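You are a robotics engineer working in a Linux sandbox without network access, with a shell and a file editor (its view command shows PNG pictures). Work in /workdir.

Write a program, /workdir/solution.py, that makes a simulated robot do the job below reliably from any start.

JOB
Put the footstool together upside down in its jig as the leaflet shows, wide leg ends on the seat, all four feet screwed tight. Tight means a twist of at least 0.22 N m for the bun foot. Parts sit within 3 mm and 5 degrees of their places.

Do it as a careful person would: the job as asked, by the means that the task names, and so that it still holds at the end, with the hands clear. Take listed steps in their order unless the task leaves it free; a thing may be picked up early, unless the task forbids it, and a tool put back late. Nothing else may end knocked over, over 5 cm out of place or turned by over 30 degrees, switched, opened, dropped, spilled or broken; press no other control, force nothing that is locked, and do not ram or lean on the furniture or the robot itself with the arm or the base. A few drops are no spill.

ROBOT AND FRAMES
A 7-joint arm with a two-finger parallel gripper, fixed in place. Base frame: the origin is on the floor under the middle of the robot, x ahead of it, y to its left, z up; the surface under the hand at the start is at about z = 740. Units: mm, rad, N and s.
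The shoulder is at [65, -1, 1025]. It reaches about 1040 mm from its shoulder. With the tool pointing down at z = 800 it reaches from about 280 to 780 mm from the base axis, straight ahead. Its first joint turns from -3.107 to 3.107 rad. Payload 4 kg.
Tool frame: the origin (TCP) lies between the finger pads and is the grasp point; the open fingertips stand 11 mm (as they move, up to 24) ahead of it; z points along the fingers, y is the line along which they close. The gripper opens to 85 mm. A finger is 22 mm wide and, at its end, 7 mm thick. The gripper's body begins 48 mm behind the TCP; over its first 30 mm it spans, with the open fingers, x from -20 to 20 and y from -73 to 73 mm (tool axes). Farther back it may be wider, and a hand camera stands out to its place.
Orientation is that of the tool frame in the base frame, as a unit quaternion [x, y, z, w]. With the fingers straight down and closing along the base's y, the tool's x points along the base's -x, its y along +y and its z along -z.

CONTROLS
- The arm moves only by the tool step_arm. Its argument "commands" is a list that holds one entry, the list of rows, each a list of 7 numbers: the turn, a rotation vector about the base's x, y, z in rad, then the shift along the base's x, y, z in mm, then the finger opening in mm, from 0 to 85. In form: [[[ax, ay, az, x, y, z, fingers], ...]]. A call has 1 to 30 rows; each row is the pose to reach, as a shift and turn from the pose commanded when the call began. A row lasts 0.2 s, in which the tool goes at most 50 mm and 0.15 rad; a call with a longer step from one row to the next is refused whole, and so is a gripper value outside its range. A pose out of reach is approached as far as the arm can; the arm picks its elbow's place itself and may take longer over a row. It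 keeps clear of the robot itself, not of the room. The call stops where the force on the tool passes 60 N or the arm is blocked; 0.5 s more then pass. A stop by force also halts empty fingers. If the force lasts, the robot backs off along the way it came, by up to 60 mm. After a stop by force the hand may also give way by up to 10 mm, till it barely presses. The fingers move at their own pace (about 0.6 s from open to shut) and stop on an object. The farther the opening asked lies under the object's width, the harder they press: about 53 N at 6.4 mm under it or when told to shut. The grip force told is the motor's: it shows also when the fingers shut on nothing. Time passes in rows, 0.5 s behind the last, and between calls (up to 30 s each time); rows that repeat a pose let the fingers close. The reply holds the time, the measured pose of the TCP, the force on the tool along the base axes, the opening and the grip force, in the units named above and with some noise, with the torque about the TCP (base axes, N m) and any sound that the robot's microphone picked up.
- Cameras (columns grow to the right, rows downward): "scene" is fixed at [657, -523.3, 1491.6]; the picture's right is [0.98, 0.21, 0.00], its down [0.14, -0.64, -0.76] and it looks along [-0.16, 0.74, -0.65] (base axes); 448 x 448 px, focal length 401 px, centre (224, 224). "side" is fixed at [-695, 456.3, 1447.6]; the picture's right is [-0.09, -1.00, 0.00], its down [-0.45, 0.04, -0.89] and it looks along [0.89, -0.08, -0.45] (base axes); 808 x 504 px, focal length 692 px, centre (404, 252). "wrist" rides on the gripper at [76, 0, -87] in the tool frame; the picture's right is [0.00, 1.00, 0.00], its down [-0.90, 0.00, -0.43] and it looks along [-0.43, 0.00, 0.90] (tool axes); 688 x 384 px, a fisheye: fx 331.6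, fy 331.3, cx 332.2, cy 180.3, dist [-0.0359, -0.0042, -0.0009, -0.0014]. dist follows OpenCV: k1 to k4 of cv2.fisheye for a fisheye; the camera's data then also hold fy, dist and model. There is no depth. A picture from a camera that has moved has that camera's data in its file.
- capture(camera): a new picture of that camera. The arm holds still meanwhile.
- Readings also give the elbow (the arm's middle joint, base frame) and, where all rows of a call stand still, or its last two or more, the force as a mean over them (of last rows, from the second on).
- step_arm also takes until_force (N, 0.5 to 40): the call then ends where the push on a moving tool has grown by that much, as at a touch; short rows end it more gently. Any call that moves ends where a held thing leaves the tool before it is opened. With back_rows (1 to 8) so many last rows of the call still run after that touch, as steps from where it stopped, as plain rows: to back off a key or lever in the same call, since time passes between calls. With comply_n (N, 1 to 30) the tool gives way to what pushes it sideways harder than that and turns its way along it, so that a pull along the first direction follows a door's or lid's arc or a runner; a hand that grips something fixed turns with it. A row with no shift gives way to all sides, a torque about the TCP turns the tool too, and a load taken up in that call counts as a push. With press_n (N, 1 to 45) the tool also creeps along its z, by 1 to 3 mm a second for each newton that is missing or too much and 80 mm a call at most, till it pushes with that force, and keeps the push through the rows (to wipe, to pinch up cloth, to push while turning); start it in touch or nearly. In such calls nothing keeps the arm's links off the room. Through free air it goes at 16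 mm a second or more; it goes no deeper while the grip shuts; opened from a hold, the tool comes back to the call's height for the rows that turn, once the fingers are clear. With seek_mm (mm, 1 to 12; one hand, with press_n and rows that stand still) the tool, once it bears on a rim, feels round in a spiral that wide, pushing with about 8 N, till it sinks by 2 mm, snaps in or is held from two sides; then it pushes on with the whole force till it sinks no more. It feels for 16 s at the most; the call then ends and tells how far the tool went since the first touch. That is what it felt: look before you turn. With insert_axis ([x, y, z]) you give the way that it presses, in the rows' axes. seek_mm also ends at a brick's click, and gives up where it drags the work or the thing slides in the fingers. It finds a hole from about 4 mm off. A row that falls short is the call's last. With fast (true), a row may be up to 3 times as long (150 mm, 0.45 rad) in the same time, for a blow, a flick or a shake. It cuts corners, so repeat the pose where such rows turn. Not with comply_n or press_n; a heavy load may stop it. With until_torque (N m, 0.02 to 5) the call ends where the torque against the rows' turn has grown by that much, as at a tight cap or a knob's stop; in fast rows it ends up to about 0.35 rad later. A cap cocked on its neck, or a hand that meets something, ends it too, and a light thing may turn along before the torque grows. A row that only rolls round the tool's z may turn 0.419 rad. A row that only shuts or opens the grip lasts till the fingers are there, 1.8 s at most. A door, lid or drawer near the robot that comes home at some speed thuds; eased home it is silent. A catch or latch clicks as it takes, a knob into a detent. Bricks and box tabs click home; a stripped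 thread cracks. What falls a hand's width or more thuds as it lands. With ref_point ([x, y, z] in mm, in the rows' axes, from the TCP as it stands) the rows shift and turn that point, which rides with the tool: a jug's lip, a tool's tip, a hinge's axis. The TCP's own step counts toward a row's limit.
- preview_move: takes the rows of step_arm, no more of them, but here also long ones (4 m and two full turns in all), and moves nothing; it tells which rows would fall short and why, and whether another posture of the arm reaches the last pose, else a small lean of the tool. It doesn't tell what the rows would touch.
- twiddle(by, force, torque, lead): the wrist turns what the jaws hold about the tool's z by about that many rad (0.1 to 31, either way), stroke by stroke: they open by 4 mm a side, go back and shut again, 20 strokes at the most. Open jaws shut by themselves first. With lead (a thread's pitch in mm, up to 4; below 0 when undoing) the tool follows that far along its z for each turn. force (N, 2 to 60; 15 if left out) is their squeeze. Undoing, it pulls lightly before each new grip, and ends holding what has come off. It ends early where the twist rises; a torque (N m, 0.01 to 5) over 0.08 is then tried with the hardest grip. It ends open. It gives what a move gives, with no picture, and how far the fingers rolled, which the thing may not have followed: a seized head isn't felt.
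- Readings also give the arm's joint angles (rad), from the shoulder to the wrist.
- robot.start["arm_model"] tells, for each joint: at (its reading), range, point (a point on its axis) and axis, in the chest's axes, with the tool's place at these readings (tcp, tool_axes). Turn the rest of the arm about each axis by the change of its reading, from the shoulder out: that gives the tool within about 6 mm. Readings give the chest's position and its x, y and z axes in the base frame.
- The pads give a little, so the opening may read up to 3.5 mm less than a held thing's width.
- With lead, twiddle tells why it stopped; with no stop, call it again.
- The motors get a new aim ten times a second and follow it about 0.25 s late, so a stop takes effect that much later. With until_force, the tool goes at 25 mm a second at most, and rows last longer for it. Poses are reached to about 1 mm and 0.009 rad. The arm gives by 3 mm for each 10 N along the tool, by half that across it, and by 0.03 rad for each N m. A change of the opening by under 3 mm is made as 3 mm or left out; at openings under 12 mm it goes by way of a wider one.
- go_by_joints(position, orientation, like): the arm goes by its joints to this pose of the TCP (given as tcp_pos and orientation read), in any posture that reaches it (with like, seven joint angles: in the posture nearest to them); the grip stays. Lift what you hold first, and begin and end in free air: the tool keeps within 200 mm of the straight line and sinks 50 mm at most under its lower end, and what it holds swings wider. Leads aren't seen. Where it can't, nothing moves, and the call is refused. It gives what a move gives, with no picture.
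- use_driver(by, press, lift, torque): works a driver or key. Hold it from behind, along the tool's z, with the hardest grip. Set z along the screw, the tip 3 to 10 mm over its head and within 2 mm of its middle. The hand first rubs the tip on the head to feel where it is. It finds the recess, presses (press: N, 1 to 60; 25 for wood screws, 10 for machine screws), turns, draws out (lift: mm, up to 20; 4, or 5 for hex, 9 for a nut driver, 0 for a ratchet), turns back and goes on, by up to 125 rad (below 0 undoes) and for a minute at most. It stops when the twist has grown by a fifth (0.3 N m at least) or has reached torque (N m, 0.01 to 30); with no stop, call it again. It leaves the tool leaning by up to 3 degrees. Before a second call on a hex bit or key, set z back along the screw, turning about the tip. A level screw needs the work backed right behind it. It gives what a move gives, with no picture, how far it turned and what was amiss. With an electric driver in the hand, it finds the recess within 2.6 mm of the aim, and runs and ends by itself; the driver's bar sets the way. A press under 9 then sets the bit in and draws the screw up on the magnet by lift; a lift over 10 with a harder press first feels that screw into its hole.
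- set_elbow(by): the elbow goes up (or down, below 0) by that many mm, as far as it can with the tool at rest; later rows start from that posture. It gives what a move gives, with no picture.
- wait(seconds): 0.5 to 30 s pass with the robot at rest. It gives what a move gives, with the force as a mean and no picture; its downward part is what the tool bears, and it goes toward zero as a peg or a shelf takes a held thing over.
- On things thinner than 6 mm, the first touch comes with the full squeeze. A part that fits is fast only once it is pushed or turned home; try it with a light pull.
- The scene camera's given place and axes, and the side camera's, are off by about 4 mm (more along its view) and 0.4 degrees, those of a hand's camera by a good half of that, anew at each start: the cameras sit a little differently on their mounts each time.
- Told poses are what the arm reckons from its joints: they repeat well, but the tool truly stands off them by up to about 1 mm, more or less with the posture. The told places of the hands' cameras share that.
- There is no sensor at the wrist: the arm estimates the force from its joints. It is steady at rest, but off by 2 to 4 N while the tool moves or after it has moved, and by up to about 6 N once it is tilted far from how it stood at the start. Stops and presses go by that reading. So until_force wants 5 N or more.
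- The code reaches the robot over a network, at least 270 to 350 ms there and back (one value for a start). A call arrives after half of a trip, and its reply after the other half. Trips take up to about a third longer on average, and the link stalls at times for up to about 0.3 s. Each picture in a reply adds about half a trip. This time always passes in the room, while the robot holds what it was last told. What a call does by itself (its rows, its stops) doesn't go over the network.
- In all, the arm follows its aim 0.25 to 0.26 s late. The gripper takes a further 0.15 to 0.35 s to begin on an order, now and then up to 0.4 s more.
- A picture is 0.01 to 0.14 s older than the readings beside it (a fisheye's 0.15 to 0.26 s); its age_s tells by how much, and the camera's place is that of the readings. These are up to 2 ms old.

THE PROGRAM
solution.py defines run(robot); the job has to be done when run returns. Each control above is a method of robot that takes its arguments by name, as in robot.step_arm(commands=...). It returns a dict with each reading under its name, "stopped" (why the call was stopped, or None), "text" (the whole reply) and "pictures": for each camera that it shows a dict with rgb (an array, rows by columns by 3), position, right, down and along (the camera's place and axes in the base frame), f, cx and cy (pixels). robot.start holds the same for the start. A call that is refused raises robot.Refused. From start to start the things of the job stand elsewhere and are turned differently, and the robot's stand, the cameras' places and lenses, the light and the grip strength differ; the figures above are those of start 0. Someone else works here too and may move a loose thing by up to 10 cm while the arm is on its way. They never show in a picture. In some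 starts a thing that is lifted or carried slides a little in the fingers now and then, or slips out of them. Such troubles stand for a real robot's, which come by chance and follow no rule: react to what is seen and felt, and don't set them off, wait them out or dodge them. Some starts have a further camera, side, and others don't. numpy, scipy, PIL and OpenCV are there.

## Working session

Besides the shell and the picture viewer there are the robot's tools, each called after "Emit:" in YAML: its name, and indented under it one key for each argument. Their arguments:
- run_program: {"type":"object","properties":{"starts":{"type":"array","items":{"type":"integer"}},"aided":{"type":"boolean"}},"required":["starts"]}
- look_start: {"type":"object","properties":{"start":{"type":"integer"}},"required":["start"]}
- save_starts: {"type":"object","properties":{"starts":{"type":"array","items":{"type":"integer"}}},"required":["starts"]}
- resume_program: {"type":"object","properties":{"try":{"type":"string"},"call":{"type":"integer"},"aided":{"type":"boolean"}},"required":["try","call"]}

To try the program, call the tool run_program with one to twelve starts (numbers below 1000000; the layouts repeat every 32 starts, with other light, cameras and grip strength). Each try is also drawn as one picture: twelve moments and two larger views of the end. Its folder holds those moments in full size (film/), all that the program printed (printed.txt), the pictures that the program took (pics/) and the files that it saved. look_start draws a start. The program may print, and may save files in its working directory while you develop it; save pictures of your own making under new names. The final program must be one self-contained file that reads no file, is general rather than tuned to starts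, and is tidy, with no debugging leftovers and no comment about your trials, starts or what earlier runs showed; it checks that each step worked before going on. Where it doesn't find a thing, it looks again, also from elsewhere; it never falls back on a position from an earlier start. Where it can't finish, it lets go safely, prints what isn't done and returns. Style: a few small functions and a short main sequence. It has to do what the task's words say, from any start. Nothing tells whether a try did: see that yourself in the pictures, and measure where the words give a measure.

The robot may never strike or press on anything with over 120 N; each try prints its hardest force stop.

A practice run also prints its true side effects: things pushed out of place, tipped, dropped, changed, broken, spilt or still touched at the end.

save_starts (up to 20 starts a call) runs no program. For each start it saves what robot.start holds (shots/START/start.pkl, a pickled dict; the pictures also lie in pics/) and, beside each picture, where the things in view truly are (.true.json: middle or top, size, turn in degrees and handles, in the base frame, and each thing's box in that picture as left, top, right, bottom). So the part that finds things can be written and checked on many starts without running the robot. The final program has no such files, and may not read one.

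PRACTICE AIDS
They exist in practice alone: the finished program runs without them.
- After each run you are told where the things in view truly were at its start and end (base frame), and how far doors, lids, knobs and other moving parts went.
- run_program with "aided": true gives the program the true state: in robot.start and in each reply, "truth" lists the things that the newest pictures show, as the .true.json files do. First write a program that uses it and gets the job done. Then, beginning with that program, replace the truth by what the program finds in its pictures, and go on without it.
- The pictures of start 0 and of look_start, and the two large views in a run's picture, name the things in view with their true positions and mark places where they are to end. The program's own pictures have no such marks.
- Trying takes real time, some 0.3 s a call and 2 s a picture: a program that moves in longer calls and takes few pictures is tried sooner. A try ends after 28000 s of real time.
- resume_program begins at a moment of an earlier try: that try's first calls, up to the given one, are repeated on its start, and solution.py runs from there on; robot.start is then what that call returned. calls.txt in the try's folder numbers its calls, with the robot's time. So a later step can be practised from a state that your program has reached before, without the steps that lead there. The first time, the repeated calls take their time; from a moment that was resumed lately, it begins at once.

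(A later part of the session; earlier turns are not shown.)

```bash
cd /workdir; for r in 3 5 8; do echo == $r; grep -E "DROP|INSTALL|install|UPSET|REFUSED|NOTE|park|-> None|-> False" runs/012_start$r/dbg.txt | grep -v "recover" | cut -c1-150; done
```

```text
== 3
[24 t52]    NOTE heard thud
[24 t52] DROP leg row 8 of 17 at [ 40. 168. 218.]
[25 t54] onto_rods UPSET injected drop
[50 t99] install leg -> True (13.2s)
[59 t117]    NOTE heard thud
[59 t117] DROP leg row 2 of 19 at [104. 306. 130.]
[60 t120] onto_rods UPSET injected drop
[80 t164] park  -> True (0.2s)
[98 t196] install leg -> True (9.7s)
[107 t213]    NOTE heard thud
[107 t213] DROP leg row 8 of 16 at [-46. 234. 218.]
[108 t215] onto_rods UPSET injected drop
[128 t256] park  -> True (0.2s)
[141 t283] park  -> True (0.2s)
[158 t312] install leg -> True (11.0s)
[173 t344]    NOTE heard thud
[173 t344] DROP leg row 22 of 31 at [ 64. 296. 158.]
[174 t346] park UPSET injected drop
[199 t400] park  -> True (0.2s)
[216 t431] install leg -> True (15.3s)
[225 t450] DROP stretcher row 12 of 15 at [  0.  -0. 190.]
[226 t452] onto_rods UPSET injected drop
[234 t463] install stretcher -> True (3.5s)
[245 t489] DROP stretcher row 1 of 37 at [ -10. -261.   40.]
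[246 t491] onto_rods UPSET injected drop
[273 t540] install stretcher -> True (12.3s)
[278 t551] close_in foot[656. -61. 766.] up1.00 q0.93 -> False (0.1s)
[289 t570]    NOTE heard thud
[289 t570] DROP foot row 8 of 14 at [  -5. -189.  177.]
[290 t572] onto_rods UPSET injected drop
[300 t586] seen_at foot -> False (0.1s)
[322 t625] install foot -> True (8.4s)
[331 t642]    NOTE heard thud
[331 t642] DROP foot row 10 of 14 at [ -59. -115.  178.]
[332 t644] onto_rods UPSET injected drop
[342 t656] seen_at foot -> False (0.1s)
[369 t710] install foot -> True (9.7s)
[379 t730]    NOTE heard thud
[379 t730] DROP foot row 20 of 23 at [ 78.  78. 207.]
[380 t732] onto_rods UPSET injected drop
[390 t746] seen_at foot -> False (0.1s)
[409 t783] park  -> True (0.2s)
[411 t788] pick foot[304. 432. 778.] up-0.00 q1.00 -> False (0.5s)
[428 t824] park  -> True (0.1s)
[446 t849] install foot -> True (7.2s)
[457 t873]    NOTE heard thud
[457 t873] DROP foot row 4 of 19 at [ -43. -407.  121.]
[458 t875] park UPSET injected drop
[489 t927] install foot -> True (8.3s)
== 5
[24 t51]    NOTE heard thud
[24 t51] DROP leg row 2 of 19 at [-101.  302.  131.]
[25 t53] onto_rods UPSET injected drop
[28 t57] REFUSED go_by_joints it found no way there; nothing moved
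[51 t98] install leg -> True (13.1s)
[60 t115]    NOTE heard thud
[60 t115] DROP leg row 6 of 16 at [-94. 202. 219.]
[61 t117] onto_rods UPSET injected drop
[86 t164] install leg -> True (10.6s)
[96 t181]    NOTE heard thud
[96 t181] DROP leg row 3 of 14 at [ 87. 319. 174.]
[97 t183] onto_rods UPSET injected drop
[118 t227] park  -> True (0.3s)
[130 t252]    NOTE out of reach, approached as far as the arm can row 2 (row 2: joint 4 at its end (1 is at the shoulder); short by 3.0 mm and 0.0 rad
[131 t253] park  -> True (0.2s)
[150 t286] install leg -> True (13.2s)
[161 t307]    NOTE heard thud
[161 t307] DROP leg row 9 of 25 at [  6. 254. 188.]
[162 t309] park UPSET injected drop
[183 t350] park  -> True (0.1s)
[195 t376] park  -> True (0.2s)
[212 t406] install leg -> True (11.1s)
[221 t423]    NOTE heard thud
[221 t423] DROP stretcher row 5 of 15 at [ -13. -193.  189.]
[222 t425] onto_rods UPSET injected drop
[248 t468] install stretcher -> True (9.6s)
[258 t486] DROP stretcher row 9 of 15 at [  -1. -104.  172.]
[259 t488] onto_rods UPSET injected drop
[269 t501] seen_at stretcher -> False (0.1s)
[283 t533] plan_grasp stretcher[592. 278. 825.] up0.78 q0.68 -> None (0.0s)
[304 t578] install stretcher -> True (19.1s)
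[313 t594]    NOTE heard thud
[313 t594] DROP foot row 2 of 17 at [-185. -364.   91.]
[314 t597] onto_rods UPSET injected drop
[338 t635] install foot -> True (4.9s)
[349 t656]    NOTE heard thud
[349 t656] DROP foot row 7 of 15 at [-137. -285.  178.]
[350 t657] onto_rods UPSET injected drop
[374 t693] install foot -> True (8.1s)
[383 t710]    NOTE heard thud
[383 t710] DROP foot row 13 of 20 at [ 55. -98. 197.]
[384 t711] onto_rods UPSET injected drop
[398 t734] plan_grasp foot[613. 297. 823.] up-0.98 q0.63 -> None (0.3s)
[407 t755] close_in foot[612. 296. 823.] up-0.99 q0.71 -> False (0.1s)
[420 t783] park  -> True (0.3s)
[432 t808] park  -> True (0.1s)
[449 t835] install foot -> True (12.2s)
[460 t855]    NOTE heard thud
[460 t855] DROP foot row 2 of 22 at [ 126. -368.   88.]
[461 t858] onto_rods UPSET injected drop
[502 t936] install foot -> True (18.4s)
== 8
[24 t52]    NOTE heard thud
[24 t52] DROP leg row 11 of 19 at [  7. 115. 219.]
[25 t54] onto_rods UPSET injected drop
[50 t98] install leg -> True (14.1s)
[59 t113]    NOTE heard thud
[59 t113] DROP leg row 3 of 17 at [129. 219. 175.]
[60 t114] onto_rods UPSET injected drop
[79 t153] park  -> True (0.1s)
[92 t180] park  -> True (0.3s)
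[109 t210] install leg -> True (12.1s)
[118 t227]    NOTE heard thud
[118 t227] DROP leg row 8 of 16 at [ -0. 286. 218.]
[119 t230] onto_rods UPSET injected drop
[144 t272] install leg -> True (7.5s)
[155 t297]    NOTE heard thud
[155 t297] DROP leg row 1 of 22 at [187. 220.  69.]
[156 t300] park UPSET injected drop
[166 t320] pick leg[491. 509. 766.] up0.17 q0.63 -> False (0.9s)
[173 t339] pick leg[483. 511. 760.] up-0.10 q0.68 -> False (1.2s)
[194 t389] park  -> True (0.2s)
[207 t416] park  -> True (0.2s)
[225 t447] install leg -> True (26.2s)
[234 t462] DROP stretcher row 8 of 14 at [  1. -93. 170.]
[235 t464] onto_rods UPSET injected drop
[245 t478] seen_at stretcher -> False (0.1s)
[249 t486] pick stretcher[664.  42. 760.] up1.00 q0.97 -> False (2.0s)
[253 t496] pick stretcher[662.  42. 760.] up1.00 q0.92 -> False (2.1s)
[257 t507] pick stretcher[663.  42. 760.] up1.00 q0.97 -> False (1.6s)
[259 t511] plan_grasp stretcher[540. 180. 816.] up1.00 q0.80 -> None (0.0s)
[261 t517] plan_grasp stretcher[543. 181. 816.] up1.00 q0.94 N -> None (0.0s)
[261 t517] pick stretcher[540. 180. 816.] up1.00 q0.80 -> False (1.1s)
[263 t521] pick stretcher[666.  44. 760.] up1.00 q0.86 -> False (1.5s)
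[269 t535] plan_grasp stretcher[543. 179. 816.] up1.00 q0.66 -> None (0.0s)
[271 t541] plan_grasp stretcher[542. 181. 816.] up1.00 q0.95 N -> None (0.0s)
[271 t541] pick stretcher[543. 179. 816.] up1.00 q0.66 -> False (1.5s)
[273 t545] pick stretcher[666.  42. 760.] up1.00 q0.90 -> False (2.1s)
[277 t558] plan_grasp stretcher[543. 181. 816.] up1.00 q0.73 -> None (0.0s)
[279 t566] plan_grasp stretcher[543. 181. 816.] up1.00 q0.93 N -> None (0.0s)
[279 t566] pick stretcher[543. 181. 816.] up1.00 q0.73 -> False (1.6s)
[281 t571] pick stretcher[666.  43. 760.] up1.00 q0.89 -> False (2.3s)
[285 t582] pick stretcher[666.  44. 760.] up1.00 q0.87 -> False (2.4s)
[291 t594] pick stretcher[664.  45. 760.] up1.00 q0.82 N -> False (1.6s)
[298 t612] plan_grasp stretcher[538. 180. 816.] up1.00 q0.81 N -> None (0.0s)
[300 t618] plan_grasp stretcher[541. 181. 816.] up1.00 q0.95 N -> None (0.0s)
[300 t618] pick stretcher[538. 180. 816.] up1.00 q0.81 N -> False (1.4s)
[302 t623] pick stretcher[663.  40. 760.] up1.00 q0.88 -> False (2.0s)
[304 t629] plan_grasp stretcher[539. 180. 816.] up1.00 q0.88 N -> None (0.0s)
[306 t635] plan_grasp stretcher[542. 181. 816.] up1.00 q0.95 N -> None (0.0s)
[306 t635] pick stretcher[539. 180. 816.] up1.00 q0.88 N -> False (1.5s)
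[308 t639] pick stretcher[666.  43. 760.] up1.00 q0.87 N -> False (2.9s)
[310 t645] plan_grasp stretcher[539. 181. 816.] up1.00 q0.90 -> None (0.0s)
[312 t652] plan_grasp stretcher[542. 181. 816.] up1.00 q0.96 N -> None (0.0s)
[312 t652] pick stretcher[539. 181. 816.] up1.00 q0.90 -> False (1.6s)
[314 t656] pick stretcher[662.  42. 760.] up1.00 q0.89 -> False (1.6s)
[316 t661] plan_grasp stretcher[540. 181. 816.] up1.00 q0.90 N -> None (0.0s)
[318 t668] plan_grasp stretcher[542. 181. 816.] up1.00 q0.92 N -> None (0.0s)
[318 t668] pick stretcher[540. 181. 816.] up1.00 q0.90 N -> False (1.0s)
[320 t671] pick stretcher[664.  43. 760.] up1.00 q0.94 -> False (2.1s)
[328 t695] pick stretcher[664.  40. 760.] up1.00 q0.86 -> False (1.9s)
[334 t713] pick stretcher[667.  44. 760.] up1.00 q0.83 -> False (1.5s)
[334 t713] install stretcher -> False (86.3s)
[334 t713] INSTALL FAILED stretcher
[343 t729]    NOTE heard thud
[343 t729] DROP stretcher row 12 of 15 at [  0.  -0. 171.]
[344 t730] onto_rods UPSET injected drop
[354 t743] seen_at stretcher -> False (0.1s)
[362 t761] plan_grasp stretcher[542. 180. 816.] up1.00 q0.74 -> None (0.0s)
[364 t766] pick stretcher[542. 180. 816.] up1.00 q0.74 -> False (1.8s)
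[391 t835] plan_grasp stretcher[542. 181. 816.] up1.00 q0.79 N -> None (0.0s)
[393 t843] pick stretcher[542. 181. 816.] up1.00 q0.79 N -> False (2.0s)
[404 t873] install stretcher -> False (46.6s)
[404 t873] INSTALL FAILED stretcher
[414 t890]    NOTE heard thud
[414 t890] DROP foot row 1 of 17 at [-182. -378.   44.]
[415 t893] onto_rods UPSET injected drop
[441 t936] install foot -> True (6.5s)
[450 t951] DROP foot row 1 of 16 at [-185. -377.   45.]
[451 t952] onto_rods UPSET injected drop
[492 t1037] install foot -> True (10.7s)
[501 t1053]    NOTE heard thud
[501 t1053] DROP foot row 2 of 21 at [  19. -398.   78.]
[502 t1056] onto_rods UPSET injected drop
```

```bash
cd /workdir && for r in 11 15 17; do echo == $r; grep -E "DROP|INSTALL|install|UPSET|REFUSED|NOTE|park|-> None|-> False" runs/012_start$r/dbg.txt | grep -v "recover" | cut -c1-130 | head -70; done
```

```text
== 11
[57 t101] DROP leg row 1 of 18 at [-47. 290.  86.]
[58 t103] onto_rods UPSET injected drop
[61 t107] REFUSED go_by_joints it found no way there; nothing moved
[85 t150] install leg -> True (14.0s)
[94 t167]    NOTE heard thud
[94 t167] DROP leg row 9 of 17 at [-23. 120. 219.]
[95 t169] onto_rods UPSET injected drop
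[120 t210] install leg -> True (10.3s)
[131 t233]    NOTE heard thud
[131 t233] DROP leg row 13 of 17 at [ 70. 120. 218.]
[132 t234] onto_rods UPSET injected drop
[142 t246] seen_at leg -> False (0.1s)
[156 t281] park  -> True (0.2s)
[173 t310] install leg -> True (13.5s)
[182 t327]    NOTE heard thud
[182 t327] DROP leg row 4 of 24 at [-76. 397. 163.]
[183 t329] park UPSET injected drop
[186 t334] REFUSED go_by_joints it found no way there; nothing moved
[212 t395] park  -> True (0.2s)
[229 t425] install leg -> True (22.5s)
[231 t429] pick stretcher[664. 112. 760.] up1.00 q0.83 -> False (2.6s)
[240 t448]    NOTE heard thud
[240 t448] DROP stretcher row 12 of 15 at [  0.  -0. 190.]
[241 t450] onto_rods UPSET injected drop
[251 t463] seen_at stretcher -> False (0.1s)
[253 t466] plan_grasp stretcher[484. 350. 816.] up1.00 q0.79 -> None (0.0s)
[255 t472] pick stretcher[484. 350. 816.] up1.00 q0.79 -> False (1.4s)
[257 t477] pick stretcher[664. 114. 760.] up1.00 q0.92 -> False (2.2s)
[261 t489] pick stretcher[663. 114. 760.] up1.00 q0.96 N -> False (2.0s)
[265 t500] pick stretcher[485. 350. 816.] up1.00 q0.89 -> False (2.2s)
[267 t506] pick stretcher[665. 115. 760.] up1.00 q0.95 -> False (2.9s)
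[269 t512] plan_grasp stretcher[483. 347. 818.] up1.00 q0.62 -> None (0.1s)
[271 t523] pick stretcher[483. 347. 818.] up1.00 q0.62 -> False (1.7s)
[273 t528] pick stretcher[664. 114. 760.] up1.00 q0.92 -> False (1.8s)
[276 t534] plan_grasp stretcher[484. 350. 816.] up1.00 q0.89 -> None (0.1s)
[278 t540] pick stretcher[484. 350. 816.] up1.00 q0.89 -> False (1.3s)
[280 t544] plan_grasp stretcher[484. 350. 816.] up1.00 q0.82 -> None (0.0s)
[283 t551] pick stretcher[484. 350. 816.] up1.00 q0.82 -> False (1.2s)
[287 t562] pick stretcher[663. 114. 760.] up1.00 q0.83 -> False (1.5s)
[291 t574] pick stretcher[485. 351. 816.] up1.00 q0.84 -> False (1.4s)
[295 t589] pick stretcher[665. 113. 760.] up1.00 q0.83 -> False (1.6s)
[299 t600] pick stretcher[667. 114. 760.] up1.00 q0.86 -> False (2.3s)
[304 t611] pick stretcher[665. 114. 760.] up1.00 q0.88 N -> False (2.3s)
[310 t628] plan_grasp stretcher[485. 350. 816.] up1.00 q0.80 -> None (0.1s)
[312 t636] pick stretcher[485. 350. 816.] up1.00 q0.80 -> False (1.8s)
[314 t641] pick stretcher[662. 113. 760.] up1.00 q0.68 -> False (1.6s)
[318 t652] pick stretcher[662. 114. 760.] up1.00 q0.84 N -> False (2.1s)
[318 t652] plan_grasp stretcher[483. 350. 816.] up1.00 q0.87 -> None (0.0s)
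[320 t658] pick stretcher[483. 350. 816.] up1.00 q0.87 -> False (1.6s)
[322 t663] plan_grasp stretcher[485. 350. 816.] up1.00 q0.91 -> None (0.1s)
[324 t670] pick stretcher[485. 350. 816.] up1.00 q0.91 -> False (2.0s)
[326 t676] pick stretcher[664. 115. 760.] up1.00 q0.83 -> False (1.8s)
[330 t689] pick stretcher[663. 113. 760.] up1.00 q0.84 -> False (2.2s)
[332 t696] plan_grasp stretcher[484. 350. 816.] up1.00 q0.90 -> None (0.0s)
[334 t704] pick stretcher[484. 350. 816.] up1.00 q0.90 -> False (1.5s)
[336 t710] plan_grasp stretcher[482. 349. 816.] up1.00 q0.79 -> None (0.0s)
[338 t716] pick stretcher[482. 349. 816.] up1.00 q0.79 -> False (1.0s)
[342 t726] pick stretcher[663. 113. 760.] up1.00 q0.96 -> False (1.7s)
[344 t732] plan_grasp stretcher[485. 352. 816.] up1.00 q0.60 -> None (0.0s)
[346 t737] pick stretcher[485. 352. 816.] up1.00 q0.60 -> False (1.5s)
[350 t748] pick stretcher[665. 113. 760.] up1.00 q0.93 -> False (2.0s)
[350 t748] install stretcher -> False (116.8s)
[350 t748] INSTALL FAILED stretcher
[360 t769] DROP stretcher row 12 of 18 at [ -1.   8. 170.]
[361 t770] onto_rods UPSET injected drop
[371 t785] seen_at stretcher -> False (0.1s)
[390 t816] install stretcher -> True (9.9s)
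[401 t841]    NOTE heard thud
[401 t841] DROP foot row 9 of 17 at [ -44. -241.  178.]
[402 t843] onto_rods UPSET injected drop
== 15
[24 t52]    NOTE heard thud
[24 t52] DROP leg row 1 of 20 at [-118.  379.   87.]
[25 t53] onto_rods UPSET injected drop
[28 t57] REFUSED go_by_joints it found no way there; nothing moved
[52 t100] install leg -> True (13.2s)
[61 t118]    NOTE heard thud
[61 t118] DROP leg row 6 of 17 at [ 85. 199. 218.]
[62 t119] onto_rods UPSET injected drop
[89 t167] install leg -> True (9.5s)
[98 t182] DROP leg row 6 of 10 at [ 78. 119. 218.]
[99 t183] onto_rods UPSET injected drop
[101 t186]    NOTE heard thud
[109 t195] seen_at leg -> False (0.2s)
[122 t225] park  -> True (0.3s)
[136 t252] park  -> True (0.2s)
[154 t282] install leg -> True (12.0s)
[165 t306]    NOTE heard thud
[165 t306] DROP leg row 5 of 34 at [-135.  450.  132.]
[166 t308] park UPSET injected drop
[169 t312] REFUSED go_by_joints it found no way there; nothing moved
[197 t375] park  -> True (0.2s)
[207 t397]    NOTE out of reach, approached as far as the arm can row 2 (row 2: joint 4 at its end (1 is at the shoulder); short b
[211 t401]    NOTE out of reach, approached as far as the arm can row 1 (row 1: joint 4 at its end (1 is at the shoulder); short b
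[213 t404]    NOTE out of reach, approached as far as the arm can row 6 (row 6: joint 4 at its end (1 is at the shoulder); short b
[220 t415] park  -> True (0.3s)
[244 t453] install leg -> True (26.7s)
[245 t458]    NOTE out of reach, approached as far as the arm can row 8 (row 8: joint 6, 7 at its end (1 is at the shoulder); shor
[245 t458] pick UPSET the arm fell short
[261 t496] DROP stretcher row 3 of 14 at [  -7. -196.  129.]
[262 t498] onto_rods UPSET injected drop
[275 t520] close_in stretcher[658. 193. 760.] up1.00 q0.95 N -> False (0.1s)
[277 t522] plan_grasp stretcher[654. 248. 760.] up1.00 q0.86 N -> None (0.0s)
[277 t522] pick stretcher[656. 195. 760.] up1.00 q0.95 -> False (4.9s)
[279 t528] plan_grasp stretcher[656. 248. 760.] up1.00 q0.84 N -> None (0.0s)
[279 t528] pick stretcher[699. 150. 760.] up1.00 q0.95 -> False (2.3s)
[284 t542] plan_grasp stretcher[654. 245. 760.] up1.00 q0.78 N -> None (0.0s)
[284 t542] pick stretcher[697. 148. 760.] up1.00 q0.94 N -> False (3.6s)
[284 t542] plan_grasp stretcher[653. 248. 760.] up1.00 q0.82 -> None (0.0s)
[286 t549] plan_grasp stretcher[655. 248. 760.] up1.00 q0.89 N -> None (0.0s)
[286 t549] pick stretcher[653. 248. 760.] up1.00 q0.82 -> False (2.7s)
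[291 t562] plan_grasp stretcher[656. 248. 760.] up1.00 q0.83 N -> None (0.0s)
[291 t562] pick stretcher[700. 151. 760.] up1.00 q0.91 -> False (3.5s)
[291 t562] plan_grasp stretcher[655. 250. 760.] up1.00 q0.88 -> None (0.0s)
[293 t568] plan_grasp stretcher[656. 248. 760.] up1.00 q0.88 N -> None (0.0s)
[293 t568] pick stretcher[655. 250. 760.] up1.00 q0.88 -> False (2.0s)
[295 t572] plan_grasp stretcher[656. 249. 760.] up1.00 q0.79 N -> None (0.0s)
[297 t579] plan_grasp stretcher[655. 248. 760.] up1.00 q0.90 N -> None (0.0s)
[297 t579] pick stretcher[656. 249. 760.] up1.00 q0.79 N -> False (1.8s)
[299 t584] plan_grasp stretcher[657. 248. 760.] up1.00 q0.83 N -> None (0.0s)
[299 t584] pick stretcher[701. 151. 760.] up1.00 q0.83 -> False (2.6s)
[305 t601] plan_grasp stretcher[655. 248. 760.] up1.00 q0.55 N -> None (0.0s)
[307 t608] plan_grasp stretcher[655. 248. 760.] up1.00 q0.90 N -> None (0.0s)
[307 t608] pick stretcher[655. 248. 760.] up1.00 q0.55 N -> False (2.2s)
[309 t614] plan_grasp stretcher[656. 249. 760.] up1.00 q0.83 N -> None (0.0s)
[309 t614] pick stretcher[699. 149. 760.] up1.00 q0.87 -> False (2.6s)
[313 t627] plan_grasp stretcher[656. 250. 760.] up1.00 q0.60 N -> None (0.0s)
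[315 t635] plan_grasp stretcher[655. 248. 760.] up1.00 q0.90 N -> None (0.0s)
[315 t635] pick stretcher[656. 250. 760.] up1.00 q0.60 N -> False (2.6s)
[317 t641] plan_grasp stretcher[656. 248. 760.] up1.00 q0.82 N -> None (0.0s)
[317 t641] pick stretcher[699. 150. 760.] up1.00 q0.60 -> False (2.2s)
[319 t646] plan_grasp stretcher[656. 250. 760.] up1.00 q0.82 N -> None (0.0s)
[321 t651] plan_grasp stretcher[654. 247. 760.] up1.00 q0.92 N -> None (0.0s)
[321 t651] pick stretcher[656. 250. 760.] up1.00 q0.82 N -> False (1.8s)
[323 t656] plan_grasp stretcher[656. 248. 760.] up1.00 q0.81 N -> None (0.0s)
[323 t656] pick stretcher[682. 132. 760.] up1.00 q0.87 -> False (2.4s)
[327 t666] plan_grasp stretcher[656. 248. 760.] up1.00 q0.84 N -> None (0.0s)
[327 t666] pick stretcher[701. 150. 760.] up1.00 q0.77 N -> False (3.3s)
[335 t690] plan_grasp stretcher[652. 244. 760.] up1.00 q0.82 N -> None (0.0s)
[335 t690] pick stretcher[697. 148. 760.] up1.00 q0.70 -> False (2.3s)
[339 t703] plan_grasp stretcher[656. 248. 760.] up1.00 q0.86 N -> None (0.0s)
== 17
[24 t53]    NOTE heard thud
[24 t53] DROP leg row 7 of 20 at [-32. 326. 218.]
[25 t55] onto_rods UPSET injected drop
[50 t100] install leg -> True (16.3s)
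[59 t120]    NOTE heard thud
[59 t120] DROP leg row 16 of 20 at [-56. -49. 218.]
[60 t122] onto_rods UPSET injected drop
[70 t135] seen_at leg -> False (0.2s)
[84 t172] park  -> True (0.2s)
[111 t220] slide_home [-78. -78.  55.] -> False (0.1s)
[115 t224] seen_at leg -> False (0.1s)
[127 t252] park  -> True (0.2s)
[213 t358]    NOTE heard thud
[213 t358] slide_home [-78. -78.  55.] -> False (0.2s)
[219 t369] seen_at leg -> False (0.1s)
[249 t411]    NOTE out of reach, approached as far as the arm can row 2 (row 2: joint 1, 6 at its end (1 is at the shoulder); shor
[251 t413]    NOTE out of reach, approached as far as the arm can row 1 (row 1: joint 1, 6 at its end (1 is at the shoulder); shor
[253 t415]    NOTE out of reach, approached as far as the arm can row 1 (row 1: joint 1, 6 at its end (1 is at the shoulder); shor
[256 t418]    NOTE out of reach, approached as far as the arm can row 1 (row 1: joint 1, 6 at its end (1 is at the shoulder); shor
[256 t418] onto_rods UPSET the arm fell short
[257 t419]    NOTE out of reach, approached as far as the arm can row 1 (row 1: joint 1, 6 at its end (1 is at the shoulder); shor
[258 t420]    NOTE out of reach, approached as far as the arm can row 1 (row 1: joint 1, 6 at its end (1 is at the shoulder); shor
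[260 t422]    NOTE out of reach, approached as far as the arm can row 1 (row 1: joint 1, 6 at its end (1 is at the shoulder); shor
[262 t424]    NOTE out of reach, approached as far as the arm can row 1 (row 1: joint 1, 6 at its end (1 is at the shoulder); shor
[267 t437] park  -> True (0.2s)
[306 t495] slide_home [-78. -78.  55.] -> False (0.1s)
[317 t505] seen_at leg -> False (0.2s)
[322 t517]    NOTE out of reach, approached as far as the arm can row 4 (row 4: joint 1 at its end (1 is at the shoulder); short b
[322 t517] pick UPSET the arm fell short
[346 t568] park  -> True (0.1s)
[378 t623] slide_home [-78. -78.  55.] -> False (0.2s)
[384 t630] seen_at leg -> False (0.1s)
[400 t667] park  -> True (0.3s)
[400 t667] install leg -> False (57.5s)
[400 t667] INSTALL FAILED leg
[413 t688] park  -> True (0.1s)
[425 t710] park  -> True (0.0s)
[437 t730] park  -> True (0.0s)
[449 t750] park  -> True (0.0s)
[461 t770] park  -> True (0.1s)
[473 t790] park  -> True (0.1s)
[485 t810] park  -> True (0.1s)
[497 t831] park  -> True (0.1s)
[509 t851] park  -> True (0.1s)
[521 t871] park  -> True (0.1s)
[533 t892] park  -> True (0.1s)
[545 t912] park  -> True (0.1s)
[545 t912] install leg -> False (21.7s)
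[545 t912] INSTALL FAILED leg
[558 t933] park  -> True (0.0s)
[570 t952] park  -> True (0.1s)
[582 t973] park  -> True (0.1s)
[594 t993] park  -> True (0.0s)
[603 t1011]    NOTE heard thud
[603 t1011] DROP leg row 18 of 27 at [-34. 340. 162.]
[604 t1012] park UPSET injected drop
[607 t1019] REFUSED go_by_joints it found no way there; nothing moved
[621 t1054] pick leg[450. 160. 863.] up1.00 q0.56 -> False (1.8s)
[635 t1089] park  -> True (0.1s)
```

```bash
cd /workdir && awk -F'[][ ]' '$2>=50 && $2<=130' runs/012_start17/dbg.txt | grep -v "fit seat" | cut -c1-190 | head -90
```

```text
[50 t100]       fit leg [562.3 269.1 864.6] moved [ 0.1 -0.3  1.6] [-0.  0.  0.] q0.85 
[50 t100] seen_at leg -> True (0.1s)
[50 t100] install leg -> True (16.3s)
[50 t100] plan_grasp leg[180. 540. 807.] up1.00 q0.96 -> lean 0.00 roll 0.00 pitch 0.00 z 49 open 54 (0.0s)
[52 t105] find_parts [451.63 269.12 808.  ] -> leg[178. 541. 807.] up1.00 q0.90; leg[272. 559. 807.] up1.00 q0.70 (2.2s)
[52 t105] plan_grasp leg[178. 541. 807.] up1.00 q0.90 -> lean 0.00 roll -0.00 pitch 0.00 z 49 open 54 (0.0s)
[54 t109]       fit leg [177.7 541.3 807. ] moved [0.3 0.1 0. ] [ 0. -0.  0.] q0.93 
[56 t112]       fit leg [177.7 541.5 806.8] moved [ 0.5  0.2 -0.2] [ 0. -0.  0.] q0.83 
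[58 t115]       fit leg [177.7 541.4 806.6] moved [ 0.2  0.  -0.7] [ 0. -0. -0.] q0.78 [0.1 0.  0. ]
[58 t115] close_in leg[178. 541. 807.] up1.00 q0.90 -> True (0.2s)
[58 t115] pick leg[180. 540. 807.] up1.00 q0.96 -> True (2.5s)
[59 t120]    NOTE heard thud
[59 t120] DROP leg row 16 of 20 at [-56. -49. 218.]
[60 t122] onto_rods UPSET injected drop
[65 t130] recover  -> None (0.0s)
[66 t130]    TRUTH after drop leg [-62. -60.  55.] tilt 0 yaw -98.0
[66 t130]    TRUTH after drop leg [ 78. -78.  55.] tilt 0 yaw 107.0
[66 t130]    TRUTH after drop leg [ 72. 294. -37.] tilt 94 yaw -55.0
[66 t130]    TRUTH after drop leg [ 80. 331.  -1.] tilt 0 yaw -161.0
[68 t132]       fit leg [452.8 159.8 861.6] moved [ 1.5 -0.1 -1.4] [0. 0. 0.] q0.14 
[70 t135]       fit leg [451.  160.8 861. ] moved [ 1.   1.9 -2. ] [-0.01  0.    0.  ] q0.15 
[70 t135] seen_at leg -> False (0.2s)
[72 t138] find_parts [451.63 269.12 808.  ] -> stretcher[628.  80. 760.] up1.00 q0.93; stretcher[582. 125. 760.] up1.00 q0.93 N; leg[294. 526. 771.] up-0.08 q0.65 (6.3s)
[72 t138] plan_grasp leg[294. 526. 771.] up-0.08 q0.65 -> lean 0.30 roll -0.60 pitch 1.50 z 46 open 54 (0.1s)
[74 t148] find_parts [451.63 269.12 808.  ] -> leg[275. 558. 807.] up1.00 q0.81; leg[294. 527. 771.] up-0.07 q0.75 (2.3s)
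[74 t148] plan_grasp leg[294. 527. 771.] up-0.07 q0.75 -> lean 0.14 roll -0.60 pitch 1.50 z 46 open 54 (0.1s)
[76 t153]       fit leg [293.4 527.2 770.1] moved [ 1.2  0.2 -0.1] [-0.  0.  0.] q0.83 
[78 t156]       fit leg [293.9 527.6 770.9] moved [0.3 0.3 0.4] [ 0.    0.01 -0.  ] q0.73 
[80 t159]       fit leg [294.3 528.  772. ] moved [-0.8  0.   0.7] [ 0.01  0.02 -0.  ] q0.65 [0.5 0.  0. ]
[80 t159] close_in leg[294. 527. 771.] up-0.07 q0.75 -> True (0.2s)
[80 t159] pick leg[294. 526. 771.] up-0.08 q0.65 -> True (2.7s)
[84 t172] park  -> True (0.2s)
[84 t172] plan_grasp leg[275. 558. 807.] up1.00 q0.81 -> lean 0.00 roll 1.31 pitch 0.00 z 49 open 54 (0.0s)
[86 t176] find_parts [451.63 269.12 808.  ] -> leg[296. 496. 773.] up-0.12 q0.81; leg[273. 559. 807.] up1.00 q0.77 (2.4s)
[86 t176] plan_grasp leg[273. 559. 807.] up1.00 q0.77 -> lean 0.00 roll 0.79 pitch 0.00 z 49 open 54 (0.0s)
[88 t180] find_parts [451.63 269.12 808.  ] -> leg[296. 496. 773.] up-0.11 q0.78; leg[273. 560. 807.] up1.00 q0.74 (2.5s)
[88 t180] plan_grasp leg[273. 560. 807.] up1.00 q0.74 -> lean 0.00 roll 0.52 pitch 0.00 z 49 open 54 (0.0s)
[90 t184]       fit leg [272.6 559.8 807. ] moved [0.2 0.1 0. ] [ 0.  0. -0.] q0.66 
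[92 t188]       fit leg [272.7 559.7 806.5] moved [ 0.2 -0.  -0.5] [0. 0. 0.] q0.83 
[94 t190]       fit leg [272.4 559.4 806. ] moved [ 0.3 -0.  -1.2] [-0.   -0.01 -0.  ] q0.92 [-0.1  0.   0. ]
[94 t190] close_in leg[273. 560. 807.] up1.00 q0.74 -> True (0.2s)
[94 t190] pick leg[275. 558. 807.] up1.00 q0.81 -> True (5.3s)
[96 t196]       fit leg [ 451.   158.5 1017.2] moved [ 0. -0. -0.] [ 0. -0. -0.] q0.85 [-0.1  0.   0. ]
[99 t199]       fit leg [451.5 159.  992.1] moved [0.4 0.  0.1] [ 0.   -0.01 -0.  ] q0.85 [0. 0. 0.]
[99 t199] onto_rods [-78. -78.  55.] -> True (0.4s)
[100 t202]    stop: stopped in row 7: the force on the tool changed by as much as was aske [452.1, 158.0, 1022.4] [0.4, 0.6, -0.7]
[101 t203]    stop: stopped in row 3: the force on the tool changed by as much as was aske [452.3, 158.0, 1022.4] [0.8, 0.5, -0.6]
[103 t207]    stop: stopped in row 2: the force on the tool changed by as much as was aske [452.8, 157.7, 1022.3] [0.2, 0.1, 0.3]
[104 t208]    stop: stopped in row 2: the force on the tool changed by as much as was aske [452.7, 157.6, 1022.2] [0.8, 1.5, 0.3]
[106 t212]    stop: stopped in row 3: the force on the tool changed by as much as was aske [452.6, 157.5, 1022.1] [1.6, 1.5, -0.3]
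[107 t213]    stop: stopped in row 3: the force on the tool changed by as much as was aske [452.6, 157.6, 1022.1] [0.9, 0.9, -0.4]
[109 t217]    stop: stopped in row 3: the force on the tool changed by as much as was aske [452.7, 157.8, 1022.1] [1.4, 0.5, -0.3]
[110 t218]    stop: stopped in row 3: the force on the tool changed by as much as was aske [452.5, 157.6, 1022.1] [0.5, 0.3, 0.1]
[111 t220] slide_home [-78. -78.  55.] -> False (0.1s)
[113 t221]       fit leg [451.9 156.7 862.5] moved [-0.4 -1.7 -0.5] [ 0.01  0.   -0.  ] q0.11 
[115 t224]       fit leg [453.8 159.1 863.1] moved [ 2.6 -1.3  0.1] [-0.01 -0.01  0.  ] q0.15 
[115 t224] seen_at leg -> False (0.1s)
[115 t224] plan_grasp leg[296. 496. 773.] up-0.11 q0.78 -> lean 0.93 roll -0.64 pitch -0.75 z 57 open 54 (0.0s)
[117 t230] find_parts [450.86 268.47 808.  ] -> leg[297. 495. 771.] up-0.08 q0.93 (1.9s)
[117 t230] plan_grasp leg[297. 495. 771.] up-0.08 q0.93 -> lean 0.90 roll -0.66 pitch -0.75 z 57 open 54 (0.0s)
[119 t234]       fit leg [297.7 495.6 768.5] moved [ 2.7  0.1 -0.8] [ 0. -0. -0.] q0.93 
[121 t237]       fit leg [297.6 495.4 769.3] moved [ 2.   0.2 -0.6] [-0.   -0.01 -0.  ] q0.85 
[123 t240]       fit leg [298.1 496.  768.5] moved [-2.4  0.  -1. ] [-0.01  0.01  0.  ] q0.85 [0.1 0.  0. ]
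[123 t240] close_in leg[297. 495. 771.] up-0.08 q0.93 -> True (0.2s)
[123 t240] pick leg[296. 496. 773.] up-0.11 q0.78 -> True (2.2s)
[125 t249]    stop: stopped in row 9: the force on the tool changed by as much as was aske [280.7, 466.4, 863.2] [1.2, 2.7, 1.5]
[127 t252] park  -> True (0.2s)
[127 t252] plan_grasp leg[266. 466. 804.] up1.00 q1.00 -> lean 0.00 roll -0.52 pitch 0.00 z 49 open 54 (0.0s)
[129 t255] find_parts [450.86 268.47 808.  ] -> leg[268. 466. 807.] up1.00 q0.95 (1.9s)
[129 t255] plan_grasp leg[268. 466. 807.] up1.00 q0.95 -> lean 0.00 roll -0.26 pitch 0.00 z 49 open 54 (0.0s)
```

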